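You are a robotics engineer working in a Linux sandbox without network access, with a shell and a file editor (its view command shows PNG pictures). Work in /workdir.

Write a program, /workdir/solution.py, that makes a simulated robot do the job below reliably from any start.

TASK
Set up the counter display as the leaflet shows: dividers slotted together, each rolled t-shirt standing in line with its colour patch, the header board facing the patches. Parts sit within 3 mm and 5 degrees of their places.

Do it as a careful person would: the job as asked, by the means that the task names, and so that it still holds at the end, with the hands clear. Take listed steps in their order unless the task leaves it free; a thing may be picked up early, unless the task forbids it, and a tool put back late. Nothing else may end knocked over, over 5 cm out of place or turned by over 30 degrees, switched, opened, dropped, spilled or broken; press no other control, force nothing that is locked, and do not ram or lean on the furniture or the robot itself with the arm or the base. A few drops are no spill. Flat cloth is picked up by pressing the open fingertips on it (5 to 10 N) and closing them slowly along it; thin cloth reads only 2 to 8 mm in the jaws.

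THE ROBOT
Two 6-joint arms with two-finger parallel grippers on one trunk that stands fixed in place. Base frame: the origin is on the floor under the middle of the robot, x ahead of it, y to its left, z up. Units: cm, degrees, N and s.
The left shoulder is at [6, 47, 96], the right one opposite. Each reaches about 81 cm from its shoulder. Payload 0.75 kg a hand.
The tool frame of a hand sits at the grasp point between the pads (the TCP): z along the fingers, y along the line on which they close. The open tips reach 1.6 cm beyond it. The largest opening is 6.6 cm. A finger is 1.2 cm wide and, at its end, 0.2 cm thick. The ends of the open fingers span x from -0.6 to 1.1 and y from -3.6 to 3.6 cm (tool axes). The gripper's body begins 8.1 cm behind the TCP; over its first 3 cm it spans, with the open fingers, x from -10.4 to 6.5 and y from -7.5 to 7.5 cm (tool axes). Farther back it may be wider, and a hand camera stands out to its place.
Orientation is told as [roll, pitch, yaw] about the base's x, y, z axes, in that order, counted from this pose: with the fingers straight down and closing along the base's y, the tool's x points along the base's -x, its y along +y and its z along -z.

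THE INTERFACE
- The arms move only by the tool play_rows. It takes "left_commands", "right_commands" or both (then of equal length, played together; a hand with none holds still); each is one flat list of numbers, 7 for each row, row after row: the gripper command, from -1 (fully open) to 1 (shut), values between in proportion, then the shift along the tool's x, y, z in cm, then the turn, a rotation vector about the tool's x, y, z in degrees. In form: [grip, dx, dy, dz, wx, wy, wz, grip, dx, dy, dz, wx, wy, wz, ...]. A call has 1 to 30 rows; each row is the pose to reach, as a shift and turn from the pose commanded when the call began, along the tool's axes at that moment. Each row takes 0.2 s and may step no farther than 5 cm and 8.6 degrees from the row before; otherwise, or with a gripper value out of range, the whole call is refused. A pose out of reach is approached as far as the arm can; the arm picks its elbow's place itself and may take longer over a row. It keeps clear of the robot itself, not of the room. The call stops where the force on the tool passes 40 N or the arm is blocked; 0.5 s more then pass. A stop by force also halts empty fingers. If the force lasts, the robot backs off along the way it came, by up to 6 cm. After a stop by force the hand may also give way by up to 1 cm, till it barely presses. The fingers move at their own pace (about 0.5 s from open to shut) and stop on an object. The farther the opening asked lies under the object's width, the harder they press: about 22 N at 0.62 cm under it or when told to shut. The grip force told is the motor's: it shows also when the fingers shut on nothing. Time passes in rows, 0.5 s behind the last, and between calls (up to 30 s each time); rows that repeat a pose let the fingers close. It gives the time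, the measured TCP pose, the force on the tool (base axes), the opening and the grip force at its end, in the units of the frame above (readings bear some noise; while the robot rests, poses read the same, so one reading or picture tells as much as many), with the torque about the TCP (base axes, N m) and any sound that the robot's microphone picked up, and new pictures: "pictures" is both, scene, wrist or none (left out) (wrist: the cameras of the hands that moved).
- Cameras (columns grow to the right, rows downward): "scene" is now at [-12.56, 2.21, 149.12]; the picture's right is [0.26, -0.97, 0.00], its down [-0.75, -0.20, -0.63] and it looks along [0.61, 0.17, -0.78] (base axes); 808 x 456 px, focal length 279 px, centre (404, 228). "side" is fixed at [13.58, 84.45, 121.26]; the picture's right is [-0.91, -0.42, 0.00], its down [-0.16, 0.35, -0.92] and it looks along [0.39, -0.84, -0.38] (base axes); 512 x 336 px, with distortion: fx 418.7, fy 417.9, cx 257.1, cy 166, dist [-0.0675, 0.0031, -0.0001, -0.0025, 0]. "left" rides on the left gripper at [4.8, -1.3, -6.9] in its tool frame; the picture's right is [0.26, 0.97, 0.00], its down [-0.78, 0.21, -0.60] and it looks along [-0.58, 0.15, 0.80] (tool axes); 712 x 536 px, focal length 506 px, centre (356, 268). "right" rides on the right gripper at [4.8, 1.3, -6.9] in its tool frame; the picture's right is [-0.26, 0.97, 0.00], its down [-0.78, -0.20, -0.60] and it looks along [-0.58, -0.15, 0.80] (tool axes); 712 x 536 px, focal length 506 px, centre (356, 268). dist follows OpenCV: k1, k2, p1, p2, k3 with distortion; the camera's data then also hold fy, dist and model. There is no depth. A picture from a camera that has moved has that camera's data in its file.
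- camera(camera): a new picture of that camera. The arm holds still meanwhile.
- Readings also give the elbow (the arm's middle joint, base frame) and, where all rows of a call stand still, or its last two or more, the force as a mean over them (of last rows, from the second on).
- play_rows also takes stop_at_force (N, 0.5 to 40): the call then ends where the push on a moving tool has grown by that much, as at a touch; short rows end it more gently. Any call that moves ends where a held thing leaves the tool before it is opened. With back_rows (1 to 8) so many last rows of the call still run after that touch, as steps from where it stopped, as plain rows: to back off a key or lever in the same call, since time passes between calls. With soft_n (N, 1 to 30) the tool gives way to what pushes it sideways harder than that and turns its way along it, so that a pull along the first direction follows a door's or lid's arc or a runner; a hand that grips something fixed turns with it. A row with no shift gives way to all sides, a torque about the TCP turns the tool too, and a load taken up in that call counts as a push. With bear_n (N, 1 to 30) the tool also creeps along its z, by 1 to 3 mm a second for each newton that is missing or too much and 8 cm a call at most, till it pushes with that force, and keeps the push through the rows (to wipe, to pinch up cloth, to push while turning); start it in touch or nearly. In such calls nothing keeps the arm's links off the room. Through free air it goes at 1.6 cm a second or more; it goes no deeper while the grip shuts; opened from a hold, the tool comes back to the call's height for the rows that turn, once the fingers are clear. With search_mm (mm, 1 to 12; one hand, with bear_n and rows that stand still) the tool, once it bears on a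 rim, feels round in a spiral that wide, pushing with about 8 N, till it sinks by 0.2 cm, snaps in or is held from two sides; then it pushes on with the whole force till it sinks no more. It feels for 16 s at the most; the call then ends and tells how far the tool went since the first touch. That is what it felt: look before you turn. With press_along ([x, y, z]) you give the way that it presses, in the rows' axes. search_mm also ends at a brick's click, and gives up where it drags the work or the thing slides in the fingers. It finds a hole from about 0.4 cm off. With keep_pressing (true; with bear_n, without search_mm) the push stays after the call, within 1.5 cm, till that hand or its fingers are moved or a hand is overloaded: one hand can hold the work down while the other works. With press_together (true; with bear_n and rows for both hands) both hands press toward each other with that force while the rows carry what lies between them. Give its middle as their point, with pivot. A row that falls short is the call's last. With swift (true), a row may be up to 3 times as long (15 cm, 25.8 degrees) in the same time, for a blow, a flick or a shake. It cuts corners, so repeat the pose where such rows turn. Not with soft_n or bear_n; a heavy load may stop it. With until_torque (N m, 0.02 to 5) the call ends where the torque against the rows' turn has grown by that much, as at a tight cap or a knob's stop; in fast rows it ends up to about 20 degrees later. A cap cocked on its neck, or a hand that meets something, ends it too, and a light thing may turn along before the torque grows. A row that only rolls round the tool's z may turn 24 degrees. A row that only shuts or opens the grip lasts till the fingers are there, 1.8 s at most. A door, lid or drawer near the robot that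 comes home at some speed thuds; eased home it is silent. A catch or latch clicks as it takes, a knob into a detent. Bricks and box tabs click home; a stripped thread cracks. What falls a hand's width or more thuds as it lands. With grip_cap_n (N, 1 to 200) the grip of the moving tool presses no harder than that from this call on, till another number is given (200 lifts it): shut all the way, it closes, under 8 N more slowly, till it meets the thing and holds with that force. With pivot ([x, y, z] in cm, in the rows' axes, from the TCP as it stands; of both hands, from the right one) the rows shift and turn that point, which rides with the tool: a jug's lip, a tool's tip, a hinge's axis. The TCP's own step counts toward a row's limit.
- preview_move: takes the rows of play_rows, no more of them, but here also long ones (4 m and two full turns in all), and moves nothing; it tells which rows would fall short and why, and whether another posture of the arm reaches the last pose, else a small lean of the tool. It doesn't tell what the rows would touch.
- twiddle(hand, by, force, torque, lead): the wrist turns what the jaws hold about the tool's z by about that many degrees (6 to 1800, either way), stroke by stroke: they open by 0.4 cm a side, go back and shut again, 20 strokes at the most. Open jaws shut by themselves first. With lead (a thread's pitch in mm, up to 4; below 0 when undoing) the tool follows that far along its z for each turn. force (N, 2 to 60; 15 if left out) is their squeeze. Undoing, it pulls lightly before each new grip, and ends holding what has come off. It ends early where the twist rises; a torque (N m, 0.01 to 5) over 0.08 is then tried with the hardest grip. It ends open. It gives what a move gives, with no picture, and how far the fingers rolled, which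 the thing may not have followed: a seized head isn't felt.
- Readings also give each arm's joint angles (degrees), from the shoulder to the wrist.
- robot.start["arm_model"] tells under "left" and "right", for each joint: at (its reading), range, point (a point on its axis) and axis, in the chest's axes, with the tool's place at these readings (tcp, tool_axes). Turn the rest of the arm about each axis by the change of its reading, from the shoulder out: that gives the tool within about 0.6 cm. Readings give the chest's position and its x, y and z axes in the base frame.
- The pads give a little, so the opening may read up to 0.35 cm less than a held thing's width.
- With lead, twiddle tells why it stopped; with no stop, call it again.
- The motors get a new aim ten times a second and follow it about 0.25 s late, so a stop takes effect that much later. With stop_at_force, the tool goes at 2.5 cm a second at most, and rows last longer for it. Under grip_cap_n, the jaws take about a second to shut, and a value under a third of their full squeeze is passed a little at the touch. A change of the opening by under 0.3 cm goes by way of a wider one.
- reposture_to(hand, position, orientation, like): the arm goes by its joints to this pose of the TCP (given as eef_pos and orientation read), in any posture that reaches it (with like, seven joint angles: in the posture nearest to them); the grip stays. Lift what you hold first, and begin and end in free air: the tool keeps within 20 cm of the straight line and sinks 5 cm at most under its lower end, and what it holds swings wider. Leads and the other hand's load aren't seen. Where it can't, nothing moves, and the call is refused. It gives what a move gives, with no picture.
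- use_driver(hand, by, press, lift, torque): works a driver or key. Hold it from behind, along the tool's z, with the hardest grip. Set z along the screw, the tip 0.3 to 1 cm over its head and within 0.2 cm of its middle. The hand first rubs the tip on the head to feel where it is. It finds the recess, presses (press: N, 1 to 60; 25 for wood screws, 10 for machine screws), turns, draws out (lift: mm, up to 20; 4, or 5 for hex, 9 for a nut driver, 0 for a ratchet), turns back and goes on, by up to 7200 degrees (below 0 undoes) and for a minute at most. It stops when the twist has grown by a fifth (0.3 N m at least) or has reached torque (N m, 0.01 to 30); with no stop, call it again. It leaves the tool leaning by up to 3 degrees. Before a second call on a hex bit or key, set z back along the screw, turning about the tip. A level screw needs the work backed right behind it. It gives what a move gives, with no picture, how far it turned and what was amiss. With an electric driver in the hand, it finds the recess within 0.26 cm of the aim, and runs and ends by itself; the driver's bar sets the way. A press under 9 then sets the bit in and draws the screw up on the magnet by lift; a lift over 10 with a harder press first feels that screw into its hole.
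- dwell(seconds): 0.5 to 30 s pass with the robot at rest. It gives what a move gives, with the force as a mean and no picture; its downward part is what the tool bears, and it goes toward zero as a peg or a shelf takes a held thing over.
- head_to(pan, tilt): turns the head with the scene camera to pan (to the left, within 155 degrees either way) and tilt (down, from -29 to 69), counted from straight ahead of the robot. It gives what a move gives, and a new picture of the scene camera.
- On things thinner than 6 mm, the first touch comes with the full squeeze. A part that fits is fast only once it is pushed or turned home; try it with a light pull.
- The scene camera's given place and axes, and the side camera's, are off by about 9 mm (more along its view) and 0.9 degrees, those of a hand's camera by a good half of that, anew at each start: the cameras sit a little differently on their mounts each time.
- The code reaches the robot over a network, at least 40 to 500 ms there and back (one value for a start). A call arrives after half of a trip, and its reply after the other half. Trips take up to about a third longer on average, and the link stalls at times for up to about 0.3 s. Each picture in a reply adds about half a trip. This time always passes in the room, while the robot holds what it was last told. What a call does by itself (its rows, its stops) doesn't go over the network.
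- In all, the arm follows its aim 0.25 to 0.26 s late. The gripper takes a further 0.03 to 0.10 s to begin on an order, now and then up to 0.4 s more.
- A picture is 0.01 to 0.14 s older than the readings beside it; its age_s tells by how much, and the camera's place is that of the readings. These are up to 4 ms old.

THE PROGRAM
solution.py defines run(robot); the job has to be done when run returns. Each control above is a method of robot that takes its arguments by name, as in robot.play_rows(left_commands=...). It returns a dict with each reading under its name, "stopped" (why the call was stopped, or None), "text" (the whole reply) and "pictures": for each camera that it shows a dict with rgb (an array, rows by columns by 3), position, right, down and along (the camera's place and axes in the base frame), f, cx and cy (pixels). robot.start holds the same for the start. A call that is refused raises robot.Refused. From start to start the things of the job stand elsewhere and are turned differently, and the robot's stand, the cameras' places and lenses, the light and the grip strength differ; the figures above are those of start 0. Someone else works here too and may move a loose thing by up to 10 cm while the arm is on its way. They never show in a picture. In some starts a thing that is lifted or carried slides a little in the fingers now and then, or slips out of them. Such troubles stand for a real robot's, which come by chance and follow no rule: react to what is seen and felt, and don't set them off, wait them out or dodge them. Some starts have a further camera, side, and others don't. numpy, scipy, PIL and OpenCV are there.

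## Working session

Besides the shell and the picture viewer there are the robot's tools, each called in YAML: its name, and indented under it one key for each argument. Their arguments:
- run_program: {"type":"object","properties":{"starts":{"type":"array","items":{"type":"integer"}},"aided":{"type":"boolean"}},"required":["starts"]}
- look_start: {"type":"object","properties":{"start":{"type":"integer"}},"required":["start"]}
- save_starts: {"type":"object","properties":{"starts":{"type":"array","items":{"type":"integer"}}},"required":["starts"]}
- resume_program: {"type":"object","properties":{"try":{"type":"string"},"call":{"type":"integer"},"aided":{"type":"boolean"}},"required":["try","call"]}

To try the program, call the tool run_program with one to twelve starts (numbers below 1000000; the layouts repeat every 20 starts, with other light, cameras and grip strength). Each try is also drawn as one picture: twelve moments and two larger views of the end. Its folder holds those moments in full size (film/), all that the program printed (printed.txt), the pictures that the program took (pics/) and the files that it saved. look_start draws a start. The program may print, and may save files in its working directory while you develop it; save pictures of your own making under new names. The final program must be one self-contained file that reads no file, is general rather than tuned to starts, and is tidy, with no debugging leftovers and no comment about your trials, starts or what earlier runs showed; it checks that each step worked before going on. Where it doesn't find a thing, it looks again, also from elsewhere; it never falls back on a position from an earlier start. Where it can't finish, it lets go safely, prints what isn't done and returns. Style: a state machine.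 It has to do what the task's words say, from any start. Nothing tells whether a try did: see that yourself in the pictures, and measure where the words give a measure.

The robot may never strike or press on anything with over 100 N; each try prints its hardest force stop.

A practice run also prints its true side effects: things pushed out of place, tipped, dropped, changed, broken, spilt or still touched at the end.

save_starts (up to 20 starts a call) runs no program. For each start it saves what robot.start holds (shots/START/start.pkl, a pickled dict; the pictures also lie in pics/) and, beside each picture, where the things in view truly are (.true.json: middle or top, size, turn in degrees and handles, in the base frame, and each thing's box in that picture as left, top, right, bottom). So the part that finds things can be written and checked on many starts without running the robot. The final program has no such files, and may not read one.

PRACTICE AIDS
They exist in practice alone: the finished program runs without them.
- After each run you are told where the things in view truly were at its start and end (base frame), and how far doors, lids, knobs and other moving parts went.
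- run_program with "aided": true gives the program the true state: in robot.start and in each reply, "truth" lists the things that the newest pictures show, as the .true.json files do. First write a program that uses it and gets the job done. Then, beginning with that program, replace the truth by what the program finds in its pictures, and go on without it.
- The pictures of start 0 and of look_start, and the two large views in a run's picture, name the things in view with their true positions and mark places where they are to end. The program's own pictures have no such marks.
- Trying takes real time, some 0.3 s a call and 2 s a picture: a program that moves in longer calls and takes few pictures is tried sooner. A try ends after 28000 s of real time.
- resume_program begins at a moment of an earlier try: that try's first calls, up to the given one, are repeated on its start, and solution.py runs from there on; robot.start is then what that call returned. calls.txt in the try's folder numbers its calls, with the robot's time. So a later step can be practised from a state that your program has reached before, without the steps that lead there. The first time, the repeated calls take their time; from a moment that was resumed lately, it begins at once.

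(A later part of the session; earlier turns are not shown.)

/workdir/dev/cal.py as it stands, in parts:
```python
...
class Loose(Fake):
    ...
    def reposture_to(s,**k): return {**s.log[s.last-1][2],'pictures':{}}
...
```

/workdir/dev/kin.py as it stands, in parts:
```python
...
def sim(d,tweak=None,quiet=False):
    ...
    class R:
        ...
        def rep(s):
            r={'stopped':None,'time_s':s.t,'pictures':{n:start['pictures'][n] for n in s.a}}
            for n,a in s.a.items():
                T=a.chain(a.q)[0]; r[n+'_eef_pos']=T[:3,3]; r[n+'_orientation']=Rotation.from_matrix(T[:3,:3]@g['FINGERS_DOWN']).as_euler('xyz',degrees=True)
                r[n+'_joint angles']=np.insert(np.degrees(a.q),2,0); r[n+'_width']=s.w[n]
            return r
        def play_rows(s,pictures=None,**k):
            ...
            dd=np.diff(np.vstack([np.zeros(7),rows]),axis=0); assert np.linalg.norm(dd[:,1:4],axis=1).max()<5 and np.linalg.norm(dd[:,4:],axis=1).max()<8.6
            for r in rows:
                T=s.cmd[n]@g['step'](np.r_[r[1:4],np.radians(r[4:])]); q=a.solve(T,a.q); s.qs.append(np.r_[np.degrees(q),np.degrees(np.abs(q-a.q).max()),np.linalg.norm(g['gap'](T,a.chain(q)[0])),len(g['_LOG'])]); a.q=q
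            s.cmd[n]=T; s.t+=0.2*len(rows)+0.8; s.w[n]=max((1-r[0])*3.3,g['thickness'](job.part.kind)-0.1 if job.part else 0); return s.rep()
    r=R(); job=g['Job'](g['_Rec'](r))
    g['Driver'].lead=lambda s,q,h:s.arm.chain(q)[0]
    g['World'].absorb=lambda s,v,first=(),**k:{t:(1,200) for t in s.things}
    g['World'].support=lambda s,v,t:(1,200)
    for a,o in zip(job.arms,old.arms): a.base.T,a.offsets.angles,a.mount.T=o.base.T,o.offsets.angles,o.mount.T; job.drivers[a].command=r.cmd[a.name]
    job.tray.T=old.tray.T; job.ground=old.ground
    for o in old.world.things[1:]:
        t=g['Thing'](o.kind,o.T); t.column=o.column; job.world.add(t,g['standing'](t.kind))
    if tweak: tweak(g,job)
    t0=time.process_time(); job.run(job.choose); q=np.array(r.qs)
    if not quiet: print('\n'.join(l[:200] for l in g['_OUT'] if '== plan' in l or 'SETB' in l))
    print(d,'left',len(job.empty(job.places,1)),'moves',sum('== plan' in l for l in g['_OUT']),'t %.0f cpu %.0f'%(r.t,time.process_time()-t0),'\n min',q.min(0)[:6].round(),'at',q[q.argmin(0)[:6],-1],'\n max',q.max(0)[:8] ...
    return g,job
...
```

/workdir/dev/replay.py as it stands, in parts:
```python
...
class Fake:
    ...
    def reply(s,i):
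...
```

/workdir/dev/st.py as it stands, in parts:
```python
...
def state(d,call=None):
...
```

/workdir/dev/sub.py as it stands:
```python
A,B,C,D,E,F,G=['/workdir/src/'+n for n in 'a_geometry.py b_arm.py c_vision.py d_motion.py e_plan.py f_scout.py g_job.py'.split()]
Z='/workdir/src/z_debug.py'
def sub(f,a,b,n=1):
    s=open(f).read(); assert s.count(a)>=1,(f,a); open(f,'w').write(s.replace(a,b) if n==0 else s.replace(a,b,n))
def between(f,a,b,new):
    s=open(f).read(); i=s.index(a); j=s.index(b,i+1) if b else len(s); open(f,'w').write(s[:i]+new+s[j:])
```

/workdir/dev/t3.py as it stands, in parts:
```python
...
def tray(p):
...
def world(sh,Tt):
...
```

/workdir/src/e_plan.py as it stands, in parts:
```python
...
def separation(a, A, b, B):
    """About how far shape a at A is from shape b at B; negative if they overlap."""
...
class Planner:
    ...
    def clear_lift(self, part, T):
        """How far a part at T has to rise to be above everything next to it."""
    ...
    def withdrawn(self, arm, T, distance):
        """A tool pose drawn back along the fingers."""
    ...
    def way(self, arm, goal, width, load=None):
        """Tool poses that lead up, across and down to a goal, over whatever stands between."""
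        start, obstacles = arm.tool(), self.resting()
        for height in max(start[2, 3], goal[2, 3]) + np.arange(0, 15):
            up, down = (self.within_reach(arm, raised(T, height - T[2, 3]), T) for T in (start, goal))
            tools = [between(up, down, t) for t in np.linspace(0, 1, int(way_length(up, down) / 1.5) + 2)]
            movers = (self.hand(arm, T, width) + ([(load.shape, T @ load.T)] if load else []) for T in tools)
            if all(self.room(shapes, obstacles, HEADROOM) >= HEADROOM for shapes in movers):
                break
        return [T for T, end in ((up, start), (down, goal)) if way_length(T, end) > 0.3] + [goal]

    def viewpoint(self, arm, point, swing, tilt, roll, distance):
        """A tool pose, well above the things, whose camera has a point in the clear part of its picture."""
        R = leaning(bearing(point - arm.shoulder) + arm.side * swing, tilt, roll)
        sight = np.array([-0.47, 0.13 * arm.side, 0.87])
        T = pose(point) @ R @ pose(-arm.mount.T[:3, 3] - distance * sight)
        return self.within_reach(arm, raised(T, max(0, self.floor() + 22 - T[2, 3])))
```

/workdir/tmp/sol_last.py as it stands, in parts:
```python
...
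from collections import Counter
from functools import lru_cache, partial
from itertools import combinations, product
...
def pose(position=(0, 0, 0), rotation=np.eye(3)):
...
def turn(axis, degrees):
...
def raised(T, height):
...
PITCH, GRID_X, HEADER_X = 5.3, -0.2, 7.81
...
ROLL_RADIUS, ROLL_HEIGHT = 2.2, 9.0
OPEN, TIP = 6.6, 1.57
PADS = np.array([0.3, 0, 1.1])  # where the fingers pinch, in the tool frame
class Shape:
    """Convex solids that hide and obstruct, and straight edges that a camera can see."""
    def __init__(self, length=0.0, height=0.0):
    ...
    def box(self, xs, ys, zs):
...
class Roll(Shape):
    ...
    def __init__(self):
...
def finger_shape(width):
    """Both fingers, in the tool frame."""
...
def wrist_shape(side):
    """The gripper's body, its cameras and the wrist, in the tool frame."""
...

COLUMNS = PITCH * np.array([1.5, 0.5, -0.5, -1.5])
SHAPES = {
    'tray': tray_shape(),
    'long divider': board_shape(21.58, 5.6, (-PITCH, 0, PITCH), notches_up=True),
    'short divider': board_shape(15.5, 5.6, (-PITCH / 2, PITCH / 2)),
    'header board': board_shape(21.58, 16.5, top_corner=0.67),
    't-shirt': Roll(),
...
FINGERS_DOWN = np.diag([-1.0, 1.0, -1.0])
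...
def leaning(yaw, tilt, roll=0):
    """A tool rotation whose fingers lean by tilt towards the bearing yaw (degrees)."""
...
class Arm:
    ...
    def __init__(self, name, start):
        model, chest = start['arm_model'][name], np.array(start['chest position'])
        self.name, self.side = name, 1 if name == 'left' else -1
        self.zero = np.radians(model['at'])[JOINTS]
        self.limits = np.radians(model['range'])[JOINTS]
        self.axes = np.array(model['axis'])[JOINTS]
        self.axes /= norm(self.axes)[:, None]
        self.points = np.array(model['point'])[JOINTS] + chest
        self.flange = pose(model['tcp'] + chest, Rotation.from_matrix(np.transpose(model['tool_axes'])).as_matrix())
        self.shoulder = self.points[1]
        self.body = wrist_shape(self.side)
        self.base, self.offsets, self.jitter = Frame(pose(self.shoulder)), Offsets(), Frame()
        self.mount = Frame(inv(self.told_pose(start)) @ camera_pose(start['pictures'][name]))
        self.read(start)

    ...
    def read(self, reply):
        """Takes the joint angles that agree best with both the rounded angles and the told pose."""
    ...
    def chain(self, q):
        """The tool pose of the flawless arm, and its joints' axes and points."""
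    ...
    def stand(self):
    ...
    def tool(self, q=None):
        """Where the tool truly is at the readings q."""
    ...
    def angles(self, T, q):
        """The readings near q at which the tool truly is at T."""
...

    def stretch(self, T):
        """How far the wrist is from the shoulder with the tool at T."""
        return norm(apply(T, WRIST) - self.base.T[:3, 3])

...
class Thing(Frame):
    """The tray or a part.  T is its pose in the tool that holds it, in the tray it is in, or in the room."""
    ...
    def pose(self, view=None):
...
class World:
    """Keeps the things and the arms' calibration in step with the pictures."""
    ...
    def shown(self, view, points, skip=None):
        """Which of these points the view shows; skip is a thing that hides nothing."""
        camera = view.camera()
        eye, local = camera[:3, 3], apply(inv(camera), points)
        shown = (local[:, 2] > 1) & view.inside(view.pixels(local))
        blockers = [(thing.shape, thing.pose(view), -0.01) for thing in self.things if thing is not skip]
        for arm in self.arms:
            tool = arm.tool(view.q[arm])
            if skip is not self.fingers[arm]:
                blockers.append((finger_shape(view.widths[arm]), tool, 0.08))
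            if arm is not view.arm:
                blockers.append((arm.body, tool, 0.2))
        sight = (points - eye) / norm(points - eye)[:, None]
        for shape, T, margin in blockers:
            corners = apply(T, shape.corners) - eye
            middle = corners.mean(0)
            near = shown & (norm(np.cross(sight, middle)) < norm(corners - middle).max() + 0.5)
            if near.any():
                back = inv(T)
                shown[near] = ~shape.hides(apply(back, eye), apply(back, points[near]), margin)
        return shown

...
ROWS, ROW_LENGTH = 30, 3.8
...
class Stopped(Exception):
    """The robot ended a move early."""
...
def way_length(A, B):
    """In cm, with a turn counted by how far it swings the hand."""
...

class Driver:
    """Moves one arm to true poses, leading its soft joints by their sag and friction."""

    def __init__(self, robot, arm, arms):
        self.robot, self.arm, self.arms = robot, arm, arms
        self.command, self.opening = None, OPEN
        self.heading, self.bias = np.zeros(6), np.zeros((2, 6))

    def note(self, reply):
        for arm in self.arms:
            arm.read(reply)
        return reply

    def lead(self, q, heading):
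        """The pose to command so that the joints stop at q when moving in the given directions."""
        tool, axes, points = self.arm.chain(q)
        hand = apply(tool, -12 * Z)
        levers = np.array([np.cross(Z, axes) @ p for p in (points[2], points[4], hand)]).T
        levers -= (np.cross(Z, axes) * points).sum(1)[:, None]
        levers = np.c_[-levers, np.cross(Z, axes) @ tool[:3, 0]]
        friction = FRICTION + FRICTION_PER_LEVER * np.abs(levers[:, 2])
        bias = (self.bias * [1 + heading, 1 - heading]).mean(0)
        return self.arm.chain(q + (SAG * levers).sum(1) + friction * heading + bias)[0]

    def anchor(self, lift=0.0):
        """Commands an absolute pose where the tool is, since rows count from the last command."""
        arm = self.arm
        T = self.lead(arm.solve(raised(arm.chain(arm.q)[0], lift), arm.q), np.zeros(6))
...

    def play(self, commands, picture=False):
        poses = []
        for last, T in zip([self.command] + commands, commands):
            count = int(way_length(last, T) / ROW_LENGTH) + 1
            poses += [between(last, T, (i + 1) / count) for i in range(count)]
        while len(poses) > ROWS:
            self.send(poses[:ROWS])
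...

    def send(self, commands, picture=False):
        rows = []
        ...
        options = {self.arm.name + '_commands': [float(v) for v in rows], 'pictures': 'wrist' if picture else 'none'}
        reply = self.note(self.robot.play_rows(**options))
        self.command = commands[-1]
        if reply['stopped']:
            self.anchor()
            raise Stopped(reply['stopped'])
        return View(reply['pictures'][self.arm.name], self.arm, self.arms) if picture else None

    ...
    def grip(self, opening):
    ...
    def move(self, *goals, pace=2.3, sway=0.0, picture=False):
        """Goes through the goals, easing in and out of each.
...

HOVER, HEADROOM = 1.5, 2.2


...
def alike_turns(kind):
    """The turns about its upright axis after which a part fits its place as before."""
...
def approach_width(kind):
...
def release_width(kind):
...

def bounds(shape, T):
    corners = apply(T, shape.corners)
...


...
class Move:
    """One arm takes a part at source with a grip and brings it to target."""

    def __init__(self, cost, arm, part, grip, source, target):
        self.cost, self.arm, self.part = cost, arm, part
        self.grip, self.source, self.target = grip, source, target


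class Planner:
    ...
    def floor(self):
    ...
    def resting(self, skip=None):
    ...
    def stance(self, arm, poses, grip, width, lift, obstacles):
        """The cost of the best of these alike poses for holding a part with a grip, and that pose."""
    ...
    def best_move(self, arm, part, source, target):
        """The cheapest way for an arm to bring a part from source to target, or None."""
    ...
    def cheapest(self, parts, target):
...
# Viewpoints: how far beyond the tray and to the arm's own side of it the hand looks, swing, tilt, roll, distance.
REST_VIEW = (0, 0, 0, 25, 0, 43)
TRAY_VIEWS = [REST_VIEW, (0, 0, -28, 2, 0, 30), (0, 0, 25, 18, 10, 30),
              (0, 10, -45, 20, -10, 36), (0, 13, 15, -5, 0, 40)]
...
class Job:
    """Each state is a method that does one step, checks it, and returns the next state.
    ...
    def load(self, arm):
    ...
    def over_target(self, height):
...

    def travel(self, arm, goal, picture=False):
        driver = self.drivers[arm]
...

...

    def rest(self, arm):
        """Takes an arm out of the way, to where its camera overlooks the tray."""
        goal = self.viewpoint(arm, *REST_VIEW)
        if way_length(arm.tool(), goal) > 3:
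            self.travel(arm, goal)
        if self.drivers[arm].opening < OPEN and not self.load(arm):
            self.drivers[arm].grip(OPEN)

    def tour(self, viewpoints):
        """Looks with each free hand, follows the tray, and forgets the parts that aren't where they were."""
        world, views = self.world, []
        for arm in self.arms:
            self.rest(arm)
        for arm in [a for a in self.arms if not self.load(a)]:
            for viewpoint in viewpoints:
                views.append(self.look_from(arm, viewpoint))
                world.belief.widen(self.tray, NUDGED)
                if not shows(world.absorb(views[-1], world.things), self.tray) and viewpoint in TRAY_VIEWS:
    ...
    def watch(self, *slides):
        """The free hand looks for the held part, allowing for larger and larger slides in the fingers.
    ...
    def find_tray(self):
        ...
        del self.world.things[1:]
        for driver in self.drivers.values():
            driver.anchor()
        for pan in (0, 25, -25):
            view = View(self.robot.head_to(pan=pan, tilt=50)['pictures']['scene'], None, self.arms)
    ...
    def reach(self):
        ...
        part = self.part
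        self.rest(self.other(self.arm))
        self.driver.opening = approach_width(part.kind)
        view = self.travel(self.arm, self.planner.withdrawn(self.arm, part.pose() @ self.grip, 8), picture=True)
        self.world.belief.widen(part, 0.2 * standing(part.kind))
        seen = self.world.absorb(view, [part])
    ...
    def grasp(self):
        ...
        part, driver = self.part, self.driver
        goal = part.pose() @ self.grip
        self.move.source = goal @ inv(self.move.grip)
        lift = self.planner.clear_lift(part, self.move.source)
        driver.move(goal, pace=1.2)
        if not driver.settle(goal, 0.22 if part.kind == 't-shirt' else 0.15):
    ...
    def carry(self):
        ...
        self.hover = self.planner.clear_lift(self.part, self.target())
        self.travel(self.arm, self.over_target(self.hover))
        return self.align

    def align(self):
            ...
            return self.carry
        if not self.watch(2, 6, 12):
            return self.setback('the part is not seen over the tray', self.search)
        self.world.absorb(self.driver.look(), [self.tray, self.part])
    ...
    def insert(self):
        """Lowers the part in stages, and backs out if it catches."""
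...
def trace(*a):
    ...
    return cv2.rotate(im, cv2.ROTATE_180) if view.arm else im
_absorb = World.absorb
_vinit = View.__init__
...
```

```bash
cd /workdir && mkdir -p bak/v4 && cp src/*.py bak/v4/ && python - <<'E'
import sys; sys.path.insert(0,'dev')
from sub import *
sub(A,'''COLUMNS = PITCH *''','''def forearm_shape():
    """From the elbow to the wrist, against its x axis."""
    shape = Shape()
    shape.box((-33, 3), (-4, 4), (-4, 4))
    return shape


COLUMNS = PITCH *''')
sub(B,"self.body = wrist_shape(self.side)","self.body, self.forearm = wrist_shape(self.side), forearm_shape()")
sub(B,'''    def stretch(self, T):''','''    def hull(self, T):
        """The open fingers, the hand and the forearm, each with its pose, when the tool is at T."""
        _, axes, points = self.chain(self.angles(T, self.zero) + self.offsets.angles)
        elbow = self.stand() @ pose(points[2], np.c_[axes[3], axes[2], np.cross(axes[3], axes[2])])
        return [(finger_shape(OPEN), T), (self.body, T), (self.forearm, elbow)]

    def stretch(self, T):''')
sub(D,'''        self.command, self.opening = None, OPEN
''','''        self.command, self.anchored, self.opening = arm.chain(arm.q)[0], False, OPEN
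''')
between(D,"    def anchor(","    def play(",'''    def anchor(self):
        """Rows count from the last command, which is known only roughly at first and after a stop.

        This makes it exact by commanding an absolute pose where the tool is.  It needs free air."""
        if self.anchored:
            return
        arm = self.arm
        T = self.lead(arm.q, np.zeros(6))
        orientation = Rotation.from_matrix(T[:3, :3] @ FINGERS_DOWN).as_euler('xyz', degrees=True)
        with suppress(self.robot.Refused):
            self.follow(T, self.robot.reposture_to(
                hand=arm.name, position=T[:3, 3].tolist(), orientation=orientation.tolist(),
                like=np.insert(np.degrees(arm.q), 2, 0).tolist()))
            self.anchored = True

''')
between(D,"    def note(","    def lead(",'''    def follow(self, command, reply):
        """Takes in the robot's reply to a command, and raises Stopped if that was cut short."""
        for arm in self.arms:
            arm.read(reply)
        self.command = command
        if reply['stopped'] or 'out of reach' in reply['text']:
            self.command, self.anchored = self.arm.chain(self.arm.q)[0], False
            raise Stopped(reply['stopped'] or 'the arm has fallen short')

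''')
sub(D,'''        reply = self.note(self.robot.play_rows(**options))
        self.command = commands[-1]
        if reply['stopped']:
            self.anchor()
            raise Stopped(reply['stopped'])
''','''        reply = self.robot.play_rows(**options)
        self.follow(commands[-1], reply)
''')
sub(D,'''class Driver:''','''def along(poses, spacing):
    """Closely spaced poses on the way through these, from the first one on."""
    dense = poses[:1]
    for A, B in zip(poses, poses[1:]):
        count = int(way_length(A, B) / spacing) + 1
        dense += [between(A, B, (i + 1) / count) for i in range(count)]
    return dense


class Driver:''')
sub(D,'''        poses = []
        for last, T in zip([self.command] + commands, commands):
            count = int(way_length(last, T) / ROW_LENGTH) + 1
            poses += [between(last, T, (i + 1) / count) for i in range(count)]
''','''        poses = along([self.command] + commands, ROW_LENGTH)[1:]
''')
sub(A,"from functools import","from contextlib import suppress\nfrom functools import")

sub(E,'''            tools = [between(up, down, t) for t in np.linspace(0, 1, int(way_length(up, down) / 1.5) + 2)]
            movers = (self.hand(arm, T, width) + ([(load.shape, T @ load.T)] if load else []) for T in tools)
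''','''            tools = along([up, down], 1.5)
            movers = (self.hand(arm, T, width) + ([(load.shape, T @ load.T)] if load else []) for T in tools)
''')
sub(E,'''    def viewpoint(self''','''    def crowds(self, arm, way, other, margin):
        """Whether a way takes an arm within a margin of the other one, and nearer to it than it is."""
        hull = other.hull(other.tool())
        gaps = [min(separation(*a, *b) for a in arm.hull(T) for b in hull) for T in along([arm.tool(), *way], 4)]
        return min(gaps) < min(margin, gaps[0] - 0.3)

    def viewpoint(self''')

sub(G,"REST_VIEW = (0, 0, 0, 25, 0, 43)\n","REST_VIEW, DISTANT_VIEW = (0, 0, 0, 25, 0, 43), (0, 0, 0, 25, 0, 58)\n")
between(G,"    def travel(","    def viewpoint(",'''    def way(self, arm, goal):
        self.drivers[arm].anchor()
        return self.planner.way(arm, goal, max(arm.width, self.drivers[arm].opening), self.load(arm))

    def travel(self, arm, goal, *onward, picture=False):
        """Brings a hand to a goal.  The other arm draws back if it is near the way there, or the poses onward."""
        way, other = self.way(arm, goal), self.other(arm)
        if self.planner.crowds(arm, [*way, *onward], other, 5):
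            self.rest(other, [DISTANT_VIEW])
            if self.planner.crowds(arm, [*way, *onward], other, 2):
                raise Stopped('the other arm is in the way')
        return self.drivers[arm].move(*way, picture=picture)

''')
between(G,"    def rest(","    def tour(",'''    def rest(self, arm, views=(REST_VIEW, DISTANT_VIEW)):
        """Takes an arm to the first of these views of the tray that the other arm leaves room for."""
        for view in views:
            goal = self.viewpoint(arm, *view)
            if way_length(arm.tool(), goal) < 3:
                break
            way = self.way(arm, goal)
            if not self.planner.crowds(arm, way, self.other(arm), 2.5):
                self.drivers[arm].move(*way)
                break
        if self.drivers[arm].opening < OPEN and not self.load(arm):
            self.drivers[arm].grip(OPEN)

    def rest_both(self):
        for arm in sorted(self.arms, key=lambda arm: arm.side * arm.tool()[1, 3]):
            self.rest(arm)

''')
sub(G,'''        for arm in self.arms:
            self.rest(arm)
''','''        self.rest_both()
''',0)
sub(G,'''        for driver in self.drivers.values():
            driver.anchor()
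''','')
sub(G,'''        view = self.travel(self.arm, self.planner.withdrawn(self.arm, part.pose() @ self.grip, 8), picture=True)
''','''        goal = part.pose() @ self.grip
        lifted = raised(goal, self.planner.clear_lift(part, part.pose()))
        view = self.travel(self.arm, self.planner.withdrawn(self.arm, goal, 8), goal, lifted, picture=True)
''')
sub(G,'''        self.travel(self.arm, self.over_target(self.hover))
        return self.align
''','''        self.travel(self.arm, self.over_target(self.hover), self.over_target(0))
        return self.align
''')
sub(G,'''        if not self.watch(2, 6, 12):
''','''        self.rest(self.other(self.arm))
        if not self.watch(2, 6, 12) and self.into_tray:
''')
E
grep -n "def way" -A12 src/e_plan.py
```

```text
196:    def way(self, arm, goal, width, load=None):
197-        """Tool poses that lead up, across and down to a goal, over whatever stands between."""
198-        start, obstacles = arm.tool(), self.resting()
199-        for height in max(start[2, 3], goal[2, 3]) + np.arange(0, 15):
200-            up, down = (self.within_reach(arm, raised(T, height - T[2, 3]), T) for T in (start, goal))
201-            tools = along([up, down], 1.5)
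202-            movers = (self.hand(arm, T, width) + ([(load.shape, T @ load.T)] if load else []) for T in tools)
203-            if all(self.room(shapes, obstacles, HEADROOM) >= HEADROOM for shapes in movers):
204-                break
205-        return [T for T, end in ((up, start), (down, goal)) if way_length(T, end) > 0.3] + [goal]
206-
207-    def crowds(self, arm, way, other, margin):
208-        """Whether a way takes an arm within a margin of the other one, and nearer to it than it is."""
```

```bash
cd /workdir && python - <<'E'
import sys; sys.path.insert(0,'dev')
from sub import *
between(G,"    def rest(","    def tour(",'''    def rest(self, arm):
        """Takes an arm out of the way, to where its camera overlooks the tray."""
        goal = self.viewpoint(arm, *REST_VIEW)
        if way_length(arm.tool(), goal) > 3:
            self.travel(arm, goal)
        if self.drivers[arm].opening < OPEN and not self.load(arm):
            self.drivers[arm].grip(OPEN)

    def stand_by(self, arm, view):
        """Takes the idle arm to a view of the tray, if the working one leaves room for that."""
        goal = self.viewpoint(arm, *view)
        if way_length(arm.tool(), goal) > 3:
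            way = self.way(arm, goal)
            if not self.planner.crowds(arm, way, self.other(arm), 2.5):
                self.drivers[arm].move(*way)

''')
sub(G,'''        self.rest_both()
''','''        for arm in self.arms:
            self.rest(arm)
''',0)
sub(G,"self.rest(other, [DISTANT_VIEW])","self.stand_by(other, DISTANT_VIEW)")
sub(G,'''        self.rest(self.other(self.arm))
        if not self.watch(2''','''        self.stand_by(self.other(self.arm), REST_VIEW)
        if not self.watch(2''')
sub(Z,"_absorb = World.absorb","""_stand_by = Job.stand_by
def _sb(self, arm, view):
    n = len(_LOG); _stand_by(self, arm, view)
    if len(_LOG) > n or way_length(arm.tool(), self.viewpoint(arm, *view)) > 3: trace('STAND BY', arm.name, view[-1], 'moved' if len(_LOG) > n else 'BLOCKED')
Job.stand_by = _sb
_absorb = World.absorb""")
sub('/workdir/dev/kin.py',"r={'stopped':None,","r={'stopped':None,'text':'',")
sub('/workdir/dev/kin.py',"job.drivers[a].command=r.cmd[a.name]","job.drivers[a].command=r.cmd[a.name]; job.drivers[a].anchored=True")
sub('/workdir/dev/kin.py',"'SETB' in l","'SETB' in l or 'STAND' in l")
E
time python dev/kin.py 010_start44
```

```text
  0 == plan left lo [43.81 33.12 75.22] -> [54.04 4.11 75.83] cost 3.72 tilt 25 grip [-0.00 -2.69 4.12] yaw [-89.96 -89.96] str [38.34 57.99] q 26 113 38 46; 60 45 25 64;
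 22 == plan left lo [59.44 33.13 75.21] -> [48.74 4.11 75.83] cost 15.75 tilt 45 grip [-0.00 7.57 5.49] yaw [-89.97 -89.96] str [54.31 48.09] q 54 64 48 77; 42 87 62 48;
 48 STAND BY right 58 moved
 54 == plan left sh [38.59 33.10 75.27] -> [51.39 9.41 75.83] cost 2.14 tilt 10 grip [0.00 0.60 4.14] yaw [-90.04 0.04] str [34.95 57.21] q 19 121 17 38; 56 50 -6 68;
 76 == plan left sh [49.02 33.12 75.22] -> [51.39 4.11 75.83] cost 3.66 tilt 15 grip [0.00 4.49 4.14] yaw [-89.92 0.04] str [43.65 56.20] q 31 100 21 50; 54 55 -12 63;
 99 == plan left sh [54.24 33.12 75.21] -> [51.40 -1.19 75.83] cost 5.96 tilt 25 grip [-0.00 4.19 4.12] yaw [-90.08 0.04] str [48.57 58.56] q 40 85 32 58; 62 41 -22 65;
123 STAND BY right 58 moved
129 STAND BY right 58 moved
135 == plan right t-0 [61.63 -29.01 75.27] -> [38.50 0.00 75.23] cost 0.26 tilt 8 grip [0.14 0.00 7.43] yaw [40.00 60.00] str [56.44 54.93] q 51 54 1 68; 47 61 -1 64;
150 == plan left t-0 [38.50 -0.00 75.13] -> [56.69 12.06 75.83] cost 1.96 tilt 16 grip [-0.01 0.00 8.24] yaw [-50.00 -29.96] str [52.31 56.90] q 41 72 -1 52; 51 52 -0 62;
152 STAND BY right 58 moved
158 STAND BY right 43 moved
169 == plan right t-0 [61.60 -21.19 75.23] -> [38.50 0.00 75.23] cost 0.59 tilt 12 grip [0.06 0.00 7.44] yaw [30.00 60.00] str [57.70 53.46] q 55 47 -1 67; 44 67 -0 57;
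185 == plan left t-0 [38.50 -0.00 75.13] -> [51.39 12.06 75.83] cost 1.16 tilt 8 grip [0.14 0.00 8.23] yaw [-50.00 -29.96] str [55.24 55.58] q 47 60 0 66; 47 59 -0 68;
187 STAND BY right 58 moved
193 STAND BY right 43 moved
204 == plan right t-0 [61.60 -13.38 75.25] -> [46.09 12.05 75.83] cost 7.55 tilt 40 grip [-0.48 0.00 8.14] yaw [70.00 50.04] str [55.35 58.25] q 52 59 38 47; 60 43 -9 38;
221 == plan left t-1 [41.61 -13.41 75.25] -> [56.69 6.76 75.83] cost 5.87 tilt 36 grip [-0.40 0.00 8.17] yaw [-60.00 -79.96] str [58.27 56.74] q 59 43 2 43; 54 53 35 55;
223 STAND BY right 58 moved
229 STAND BY right 43 moved
240 == plan right t-1 [61.63 -36.80 75.24] -> [51.39 6.76 75.83] cost 6.45 tilt 40 grip [-0.48 0.00 8.14] yaw [60.00 50.04] str [49.13 57.15] q 40 83 47 48; 56 50 -1 34;
259 == plan right t-1 [51.63 -28.98 75.26] -> [46.09 6.75 75.83] cost 4.65 tilt 32 grip [-0.33 0.00 8.19] yaw [70.00 40.04] str [42.83 56.73] q 28 101 41 42; 53 52 -14 44;
276 == plan right t-2 [51.63 -36.80 75.27] -> [56.70 1.46 75.83] cost 6.19 tilt 40 grip [-0.48 0.00 8.14] yaw [60.00 50.04] str [39.13 57.02] q 25 111 59 40; 56 51 7 34;
293 == plan right t-2 [41.62 -36.78 75.24] -> [51.40 1.46 75.83] cost 4.29 tilt 32 grip [-0.33 0.00 8.19] yaw [70.00 40.04] str [32.25 55.82] q 14 127 49 40; 51 57 -8 41;
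310 == plan right t-2 [41.62 -29.00 75.25] -> [46.10 1.45 75.83] cost 3.23 tilt 24 grip [-0.17 0.00 8.23] yaw [80.00 50.04] str [36.10 54.98] q 17 118 33 40; 47 61 -2 48;
326 == plan right t-3 [51.59 -13.40 75.26] -> [56.70 -3.84 75.83] cost 3.99 tilt 32 grip [-0.33 0.00 8.19] yaw [0.00 50.04] str [48.64 56.09] q 37 84 -37 40; 52 56 7 42;
342 == plan right t-3 [51.62 -21.19 75.25] -> [51.40 -3.84 75.83] cost 2.82 tilt 24 grip [-0.17 0.00 8.23] yaw [60.00 50.04] str [45.89 54.79] q 31 93 20 39; 47 62 2 48;
358 == plan right t-3 [41.62 -21.20 75.28] -> [46.10 -3.85 75.83] cost 3.01 tilt 20 grip [-0.09 0.00 8.24] yaw [80.00 50.04] str [39.87 52.47] q 21 109 23 40; 41 71 -0 48;
378 STAND BY right 58 moved
384 == plan left he [64.62 33.14 75.22] -> [59.28 4.11 75.83] cost 9.77 tilt 60 grip [-0.00 4.80 14.71] yaw [-90.13 -89.96] str [59.80 57.77] q 65 30 61 95; 57 47 64 66;
409 STAND BY right 58 moved
runs/010_start44 left 0 moves 20 t 1184 cpu 224 
 min [ -15.  -26.   27.  -37.   25. -114.] at [384.  47. 387. 327. 276.  24.] 
 max [ 64.9  65.4 127.1  64.2 106.9  67.4  12.8   0. ] at [222. 385. 294. 401. 384. 327. 276. 185.]
real	3m44.440s
user	3m44.378s
sys	0m0.122s
```

```bash
cd /workdir && sed -n 40,62p src/e_plan.py && sed -n 108,182p src/e_plan.py && grep -n "approach_width" src/*.py
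```

```text
        angle = min(norm(gap(T, target @ turn(Z, a))[3:]) for a in alike_turns(part.kind))
    return norm(apply(T, middle) - apply(target, middle)), np.degrees(angle)


def thickness(kind):
    return 2 * ROLL_RADIUS if kind == 't-shirt' else BOARD


def approach_width(kind):
    return OPEN if kind == 't-shirt' else 2.6


def release_width(kind):
    return thickness(kind) + 0.8


@lru_cache(maxsize=None)
def grips(kind):
    """Ways to pinch a part near its top, cheapest first: cost and tool pose in the part's frame.

    Deep ones cost less, since they still hold after a slide."""
    shape, ways = SHAPES[kind], []
    if kind == 't-shirt':
        for shape, T in movers:
            low, high = bounds(shape, T)
            plenty = min(plenty, low[2] - self.floor())
            for other, at, other_low, other_high in obstacles:
                if max((low - other_high).max(), (other_low - high).max()) < plenty:
                    plenty = min(plenty, separation(shape, T, other, at))
        return plenty

    def room_for(self, part):
        return self.room([(part.shape, raised(part.pose(), 0.5))], self.resting(part))

    def hand(self, arm, tool, width):
        return [(finger_shape(round(width, 1)), tool), (arm.body, tool)]

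    def clear_lift(self, part, T):
        """How far a part at T has to rise to be above everything next to it."""
        low, high = bounds(part.shape, T)
        tops = [top[2] for _, _, foot, top in self.resting(part)
                if max((low - top)[:2].max(), (foot - high)[:2].max()) < 2.0]
        return max(tops + [self.floor() + 1.2]) + HOVER - low[2]

    def stance(self, arm, poses, grip, width, lift, obstacles):
        """The cost of the best of these alike poses for holding a part with a grip, and that pose."""
        rated, best = [], (np.inf, None)
        for T in poses:
            tool = T @ grip
            swing = wrap(bearing(np.cross(tool[:3, 1], Z)) - bearing(tool[:3, 3] - arm.shoulder))
            if tool[2, 2] < 0 and abs(swing) < 100 and max(arm.stretch(tool), arm.stretch(raised(tool, lift))) < REACH:
                rated.append(((swing / 70) ** 2, T))
        for cost, T in sorted(rated, key=lambda entry: entry[0]):
            tool = T @ grip
            if cost < best[0]:
                cost += max(arm.strain(tool), arm.strain(raised(tool, lift)))
            if cost < best[0]:
                hands = self.hand(arm, tool, width) + self.hand(arm, tool @ pose(-3 * Z), width)
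                room = self.room(hands, obstacles, 1.0)
                cost += ((1 - room) / 0.4) ** 2 if room > 0.1 else np.inf
            if cost < best[0]:
                best = cost, T
        return best

    def best_move(self, arm, part, source, target):
        """The cheapest way for an arm to bring a part from source to target, or None."""
        obstacles, best = self.resting(part), None
        turns = [turn(Z, angle) for angle in alike_turns(part.kind)]
        ends = [([T @ t for t in turns], width, self.clear_lift(part, T))
                for T, width in ((target, release_width(part.kind)), (source, approach_width(part.kind)))]
        for cost, grip in grips(part.kind):
            chosen = []
            for poses, width, lift in ends:
                if cost < (best.cost if best else np.inf):
                    extra, T = self.stance(arm, poses, grip, width, lift, obstacles)
                    cost += extra
                    chosen.append(T)
            if cost < (best.cost if best else np.inf) and separation(arm.body, grip, part.shape, np.eye(4)) > 0.3:
                best = Move(cost, arm, part, grip, chosen[1], chosen[0])
        return best

    def cheapest(self, parts, target):
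        moves = [self.best_move(arm, part, part.pose(), target) for part in parts for arm in self.world.arms]
        return min(filter(None, moves), key=lambda move: move.cost, default=None)

    def allows(self, arm, part, target):
        """Whether an arm can set down at target the part that it holds, as it now sits in the fingers."""
        tool = target @ inv(part.T)
        hand = self.hand(arm, tool, release_width(part.kind))
        return arm.strain(tool) < np.inf and self.room(hand, self.resting(), 1.0) > -0.2

    def relay(self, parts, ground):
        """A move to a free spot near both shoulders, within the ground that the things covered at first."""
        spots = [pose([x, y, self.floor()]) for x, y in product(np.arange(*COUNTER_X, 0.5), np.arange(-20, 20))
                 if (ground @ [x, y, 1]).max() < 0.5]
        spots.sort(key=lambda T: max(norm(T[:2, 3] - arm.shoulder[:2]) for arm in self.world.arms))
        obstacles = self.resting()
        free = next((T for T in spots if self.room([(parts[0].shape, raised(T, 2.0))], obstacles) >= 1.9), None)
src/e_plan.py:48:def approach_width(kind):
src/e_plan.py:154:                for T, width in ((target, release_width(part.kind)), (source, approach_width(part.kind)))]
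src/g_job.py:178:        driver.opening = approach_width(part.kind)
src/g_job.py:266:        self.driver.opening = approach_width(part.kind)
src/g_job.py:385:            self.driver.grip(approach_width(part.kind))
```

```bash
cd /workdir && python - <<'E'
import sys; sys.path.insert(0,'dev')
from sub import *
between(E,"@lru_cache(maxsize=None)\ndef grips","def bounds(",'''def lies(kind, T):
    return kind == 't-shirt' and T[2, 2] < 0.8


@lru_cache(maxsize=None)
def grips(kind, lying):
    """Ways to pinch a part near its top, cheapest first: cost and tool pose in the part's frame.

    Deep ones cost less, since they still hold after a slide.  A lying roll is pinched aslant."""
    shape, ways = SHAPES[kind], []
    if lying:
        for side, tilt in product((1, -1), range(45, 86, 5)):
            ways.append((tilt / 45, pose((shape.height - 1.9) * Z) @ leaning(0, side * tilt)))
    elif kind == 't-shirt':
        for tilt, depth in product(range(0, 41, 4), (2.7, 2.3, 1.9)):
            ways.append(((tilt / 20) ** 2 + 2.7 - depth, pose((shape.height - depth) * Z) @ leaning(0, tilt)))
    else:
        alongs = np.arange(-1, shape.length / 2 - 1.5, 0.5)
        for side, tilt, along, depth in product((1, -1), range(0, 66, 5), alongs, (2.6, 2.1, 1.6, 1.1)):
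            if kind != 'long divider' or abs(along - PITCH * round(along / PITCH)) > 0.9:
                grip = pose([0, side * along, shape.height - depth]) @ leaning(-90 * side, tilt)
                ways.append((tilt / 20 + (along / 3) ** 2 / 2 + 2 * (2.6 - depth) ** 2, grip))
    return sorted(((cost, grip @ pose(-PADS)) for cost, grip in ways), key=lambda way: way[0])


''')
between(E,"    def best_move(","    def cheapest(",'''    def best_move(self, arm, part, source, target, width):
        """The cheapest way for an arm to bring a part from source to target, or None.  The hand comes that far open."""
        obstacles, best, lying = self.resting(part), None, lies(part.kind, source)
        turns = [turn(Z, angle) for angle in alike_turns(part.kind)]
        sources = [source, source @ pose(ROLL_HEIGHT * Z) @ turn(X, 180)] if lying else [source]
        ends = [([target @ t for t in turns], release_width(part.kind), self.clear_lift(part, target)),
                ([T @ t for T in sources for t in turns], width, self.clear_lift(part, source))]
        for cost, grip in grips(part.kind, lying):
            chosen = []
            for poses, opening, lift in ends:
                if cost < (best.cost if best else np.inf):
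                    extra, T = self.stance(arm, poses, grip, opening, lift, obstacles)
                    cost += extra
                    chosen.append(T)
            if cost < (best.cost if best else np.inf) and separation(arm.body, grip, part.shape, np.eye(4)) > 0.3:
                best = Move(cost, arm, part, grip, chosen[1], chosen[0], width)
        return best

''')
sub(E,'''    def __init__(self, cost, arm, part, grip, source, target):
        self.cost, self.arm, self.part = cost, arm, part
        self.grip, self.source, self.target = grip, source, target''','''    def __init__(self, cost, arm, part, grip, source, target, width):
        self.cost, self.arm, self.part = cost, arm, part
        self.grip, self.source, self.target, self.width = grip, source, target, width''')
sub(E,"moves = [self.best_move(arm, part, part.pose(), target) for part in parts for arm in self.world.arms]","moves = [self.best_move(arm, part, part.pose(), target, approach_width(part.kind))\n                 for part in parts for arm in self.world.arms]")
sub(E,"abs(swing) < 100 and","abs(swing) < SWING and")
sub(E,"HOVER, HEADROOM = 1.5, 2.2","HOVER, HEADROOM = 1.5, 2.2\nSWING = 100")
E
cat > dev/lying.py <<'E'
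import sys; sys.path.insert(0,'/workdir/dev')
from st import *
G['SWING']=int(sys.argv[1])
job=state('runs/010_start44',200); pl=job.planner; w=job.world; fl=pl.floor()
w.things=[t for t in w.things if t.tray or t.kind!='t-shirt']
for a in job.arms: a.forearm=forearm_shape()
part=Thing('t-shirt',np.eye(4)); R=job.arms[1]
def ends(T,poses,width):
    return {i:pl.stance(R,poses,g_,width,3,pl.resting())[0] for i,(c,g_) in enumerate(grips('t-shirt',True))}
turns=[turn(Z,a) for a in range(0,360,10)]
names=[round(np.degrees(np.arctan2(g_[0,2],-g_[2,2]))) for c,g_ in grips('t-shirt',True)]
order=np.argsort(names); print(' '*16,*['%4d'%names[i] for i in order])
def row(tag,c): print('%16s'%tag,*['%4.1f'%min(c[i],99) if c[i]<np.inf else '   .' for i in order],flush=True)
for xy in [(38.5,0),(38.5,-10),(41,-20),(41,-33),(51,-30)]:
    T=pose([*xy,fl]); row(str(xy),ends(T,[T@t for t in turns],5.2))
for xy in [(42,-33),(45,-17),(56,-17),(56,-33),(63,-25),(69,-28)]:
    for yaw in (0,45,90,135):
        T=pose([*xy,fl+2.2])@turn(Z,yaw)@turn(Y,90)@pose(-4.5*Z)
        row('%s %d'%(xy,yaw),ends(T,[S@t for S in (T,T@pose(9*Z)@turn(X,180)) for t in turns if abs((S@t)[2,1])<0.2],6.6))
E
(python dev/lying.py 100 > tmp/l100.txt &  python dev/lying.py 181 > tmp/l181.txt; wait); cat tmp/l100.txt tmp/l181.txt
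```

```text
                  -85  -80  -75  -70  -65  -60  -55  -50  -45   45   50   55   60   65   70   75   80   85
       (38.5, 0)    .    .    .    .    .  4.3  2.2  2.1  2.0  0.5  0.9  1.2  1.5  1.9  2.4  3.1  5.4    .
     (38.5, -10)    .    .    .  3.1  1.3  1.3  1.1  1.0  0.9  0.8  1.0  1.2  1.4  1.5  1.7  2.0  2.3  3.0
       (41, -20)    .    .    .  2.9  1.0  0.9  0.8  0.7  0.6  0.9  1.1  1.2  1.4  1.5  1.6  1.8  2.0  2.2
       (41, -33)    .    .    .  2.6  0.8  0.7  0.5  0.3  0.2  1.0  1.1  1.3  1.3  1.4  1.6  1.7  1.8  1.9
       (51, -30)    .    .    .  3.0  1.2  1.2  1.0  0.9  0.8  0.8  1.0  1.2  1.4  1.5  1.7  1.9  2.2  2.6
     (42, -33) 0  0.1  0.4  1.2  2.1  2.9  5.1    .    .    .  0.2  0.1  0.1  0.1  0.1  0.1  0.1  0.1  0.1
    (42, -33) 45  0.1  0.4  1.0  1.7  2.3  3.5    .    .    .  0.1  0.1  0.1  0.1  0.1  0.1  0.1  0.1  0.1
    (42, -33) 90  1.1  1.1  1.1  1.1  1.1  1.1  1.1  1.1  1.1  0.8  0.8  0.8  0.8  0.8  0.8  0.8  0.9  0.9
   (42, -33) 135  1.0  1.0  1.0  1.0  1.0  1.0  1.0  1.1  1.1  0.8  0.8  0.8  0.8  0.8  0.8  0.8  0.8  0.8
     (45, -17) 0  0.3  0.3  0.3  0.3  0.3  0.4  0.5  1.2  2.8    .    .    .  1.1  0.3  0.3  0.3  0.3  0.3
    (45, -17) 45  0.0  0.0  0.4  1.7  3.7    .    .    .    .    .    .    .    .    .  1.9  0.1  0.0  0.0
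    (45, -17) 90  0.6  0.6  0.6  0.6  0.6  0.6  0.6  0.7  0.8    .    .    .    .  0.5  0.5  0.5  0.5  0.5
   (45, -17) 135  1.5  1.5  1.5  1.5  1.5  1.5  2.3  5.3  5.2  1.3  1.3  1.3  1.3  1.3  1.3  1.3  1.3  1.3
     (56, -17) 0  0.2  0.2  0.2  0.2  0.2  0.2  0.3  0.6  1.8    .    .    .    .    .    .    .    .    .
    (56, -17) 45  0.0  0.0  0.0  0.0  0.3  1.4  2.7  4.7    .    .    .    .    .    .    .    .    .    .
    (56, -17) 90  0.8  0.8  0.8  0.8  0.8  0.8  0.8  0.8  0.8    .    .    .    .    .    .    .  1.7  0.9
   (56, -17) 135  1.2  1.3  1.3  1.3  4.6    .    .    .    .    .    .    .    .  2.7  1.5  1.2  1.1  1.1
     (56, -33) 0  0.1  0.1  0.1  0.4  1.4  2.6  4.7    .    .    .    .    .    .    .    .  1.3  0.1  0.0
    (56, -33) 45  0.2  0.2  0.2  0.2  0.2  0.5  0.7  1.7  3.8    .    .    .    .    .  3.1  0.4  0.2  0.2
    (56, -33) 90  1.2  1.2  1.2  1.2  1.2  1.2  1.2  1.2  1.2  1.1  1.0  1.0  1.0  1.0  1.0  1.0  1.0  1.0
   (56, -33) 135  0.8  0.8  0.8  0.8  0.8  0.8  0.8  0.8  0.9    .    .  1.1  0.7  0.7  0.7  0.7  0.7  0.7
     (63, -25) 0  0.1  0.1  0.1  0.1  0.1  0.2  0.7  1.5  3.8    .    .    .    .    .    .    .    .    .
    (63, -25) 45  0.1  0.1  0.1  0.1  0.1  0.2  0.4  0.9  2.2    .    .    .    .    .    .    .    .    .
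    (63, -25) 90  1.0  1.0  1.0  1.0  1.1  1.1  1.1  1.1  1.1    .    .    .    .    .    .    .    .  3.6
   (63, -25) 135  0.9  0.9  1.0  1.0  1.0  1.0  1.0  1.0  1.0    .    .    .    .    .    .    .    .  6.5
     (69, -28) 0    .  1.1  0.1  0.1  0.1  0.1  0.4  1.3  2.9    .    .    .    .    .    .    .    .    .
    (69, -28) 45    .  1.0  0.2  0.2  0.2  0.2  0.2  0.2  0.3    .    .    .    .    .    .    .    .    .
    (69, -28) 90    .    .    .    .    .    .    .    .    .    .    .    .    .    .    .    .    .    .
   (69, -28) 135    .  5.8  2.1  1.4  1.1  1.0  0.9  0.9  0.9    .    .    .    .    .    .    .    .    .
                  -85  -80  -75  -70  -65  -60  -55  -50  -45   45   50   55   60   65   70   75   80   85
       (38.5, 0)    .    .    .  5.1  2.9  2.5  2.2  2.1  2.0  0.5  0.9  1.2  1.5  1.9  2.4  3.1  5.4    .
     (38.5, -10)    .    .    .  3.1  1.3  1.3  1.1  1.0  0.9  0.8  1.0  1.2  1.4  1.5  1.7  2.0  2.3  3.0
       (41, -20)    .    .    .  2.9  1.0  0.9  0.8  0.7  0.6  0.9  1.1  1.2  1.4  1.5  1.6  1.8  2.0  2.2
       (41, -33)    .    .    .  2.6  0.8  0.7  0.5  0.3  0.2  1.0  1.1  1.3  1.3  1.4  1.6  1.7  1.8  1.9
       (51, -30)    .    .    .  3.0  1.2  1.2  1.0  0.9  0.8  0.8  1.0  1.2  1.4  1.5  1.7  1.9  2.2  2.6
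     (42, -33) 0  0.1  0.4  1.2  2.1  2.9  5.1  6.0  6.1  6.9  0.2  0.1  0.1  0.1  0.1  0.1  0.1  0.1  0.1
    (42, -33) 45  0.1  0.4  1.0  1.7  2.3  3.5  5.6  5.7  6.4  0.1  0.1  0.1  0.1  0.1  0.1  0.1  0.1  0.1
    (42, -33) 90  1.1  1.1  1.1  1.1  1.1  1.1  1.1  1.1  1.1  0.8  0.8  0.8  0.8  0.8  0.8  0.8  0.9  0.9
   (42, -33) 135  1.0  1.0  1.0  1.0  1.0  1.0  1.0  1.1  1.1  0.8  0.8  0.8  0.8  0.8  0.8  0.8  0.8  0.8
     (45, -17) 0  0.3  0.3  0.3  0.3  0.3  0.4  0.5  1.2  2.8    .    .    .  1.1  0.3  0.3  0.3  0.3  0.3
    (45, -17) 45  0.0  0.0  0.4  1.7  3.7    .    .    .    .    .    .    .    . 10.0  1.9  0.1  0.0  0.0
    (45, -17) 90  0.6  0.6  0.6  0.6  0.6  0.6  0.6  0.7  0.8  3.3  3.2  3.2  3.2  0.5  0.5  0.5  0.5  0.5
   (45, -17) 135  1.5  1.5  1.5  1.5  1.5  1.5  2.1  2.1  2.1  1.3  1.3  1.3  1.3  1.3  1.3  1.3  1.3  1.3
     (56, -17) 0  0.2  0.2  0.2  0.2  0.2  0.2  0.3  0.6  1.8    .    .    .    .  7.3  5.6  4.6    .    .
    (56, -17) 45  0.0  0.0  0.0  0.0  0.3  1.4  2.7  4.7    .    . 10.7  8.4  7.0  5.9  5.6  5.6  5.8  6.1
    (56, -17) 90  0.8  0.8  0.8  0.8  0.8  0.8  0.8  0.8  0.8  2.8  2.8  2.8  2.8  2.8  2.8  2.9  1.7  0.9
   (56, -17) 135  1.2  1.3  1.3  1.3  3.2    .    .    .    .    .    .    .    .  2.7  1.5  1.2  1.1  1.1
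     (56, -33) 0  0.1  0.1  0.1  0.4  1.4  2.6  4.7    .    .    .    .    .    .    .    .  1.3  0.1  0.0
    (56, -33) 45  0.2  0.2  0.2  0.2  0.2  0.5  0.7  1.7  3.8  8.3  6.2  5.1  4.8  4.6  3.1  0.4  0.2  0.2
    (56, -33) 90  1.2  1.2  1.2  1.2  1.2  1.2  1.2  1.2  1.2  1.1  1.0  1.0  1.0  1.0  1.0  1.0  1.0  1.0
   (56, -33) 135  0.8  0.8  0.8  0.8  0.8  0.8  0.8  0.8  0.9  2.8  2.7  1.1  0.7  0.7  0.7  0.7  0.7  0.7
     (63, -25) 0  0.1  0.1  0.1  0.1  0.1  0.2  0.7  1.5  3.8    .    .    .    .  7.5  6.3  6.4    .    .
    (63, -25) 45  0.1  0.1  0.1  0.1  0.1  0.2  0.4  0.9  2.2  7.2  5.7  5.2  4.9  4.9  4.9  4.9  4.9  5.0
    (63, -25) 90  1.0  1.0  1.0  1.0  1.1  1.1  1.1  1.1  1.1  2.4  2.4  2.4  2.4  2.4  2.4  2.4  2.4  2.4
   (63, -25) 135  0.9  0.9  1.0  1.0  1.0  1.0  1.0  1.0  1.0  2.7  2.5  2.5  2.5  2.5  2.5  2.5  2.5  2.5
     (69, -28) 0    .  1.1  0.1  0.1  0.1  0.1  0.4  1.3  2.9    .    .    .  8.4  7.4  7.5  7.9    .    .
    (69, -28) 45    .  1.0  0.2  0.2  0.2  0.2  0.2  0.2  0.3  4.7  4.6  4.6  4.6  4.6  4.6  4.6  5.1  9.5
    (69, -28) 90    .    .    .    .    .    .    .    .    .    .    .    .    .    .    .    .    .    .
   (69, -28) 135    .  5.8  2.1  1.4  1.1  1.0  0.9  0.9  0.9  2.7  2.8  2.8  2.8  2.9  3.2  3.7  5.5    .
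```

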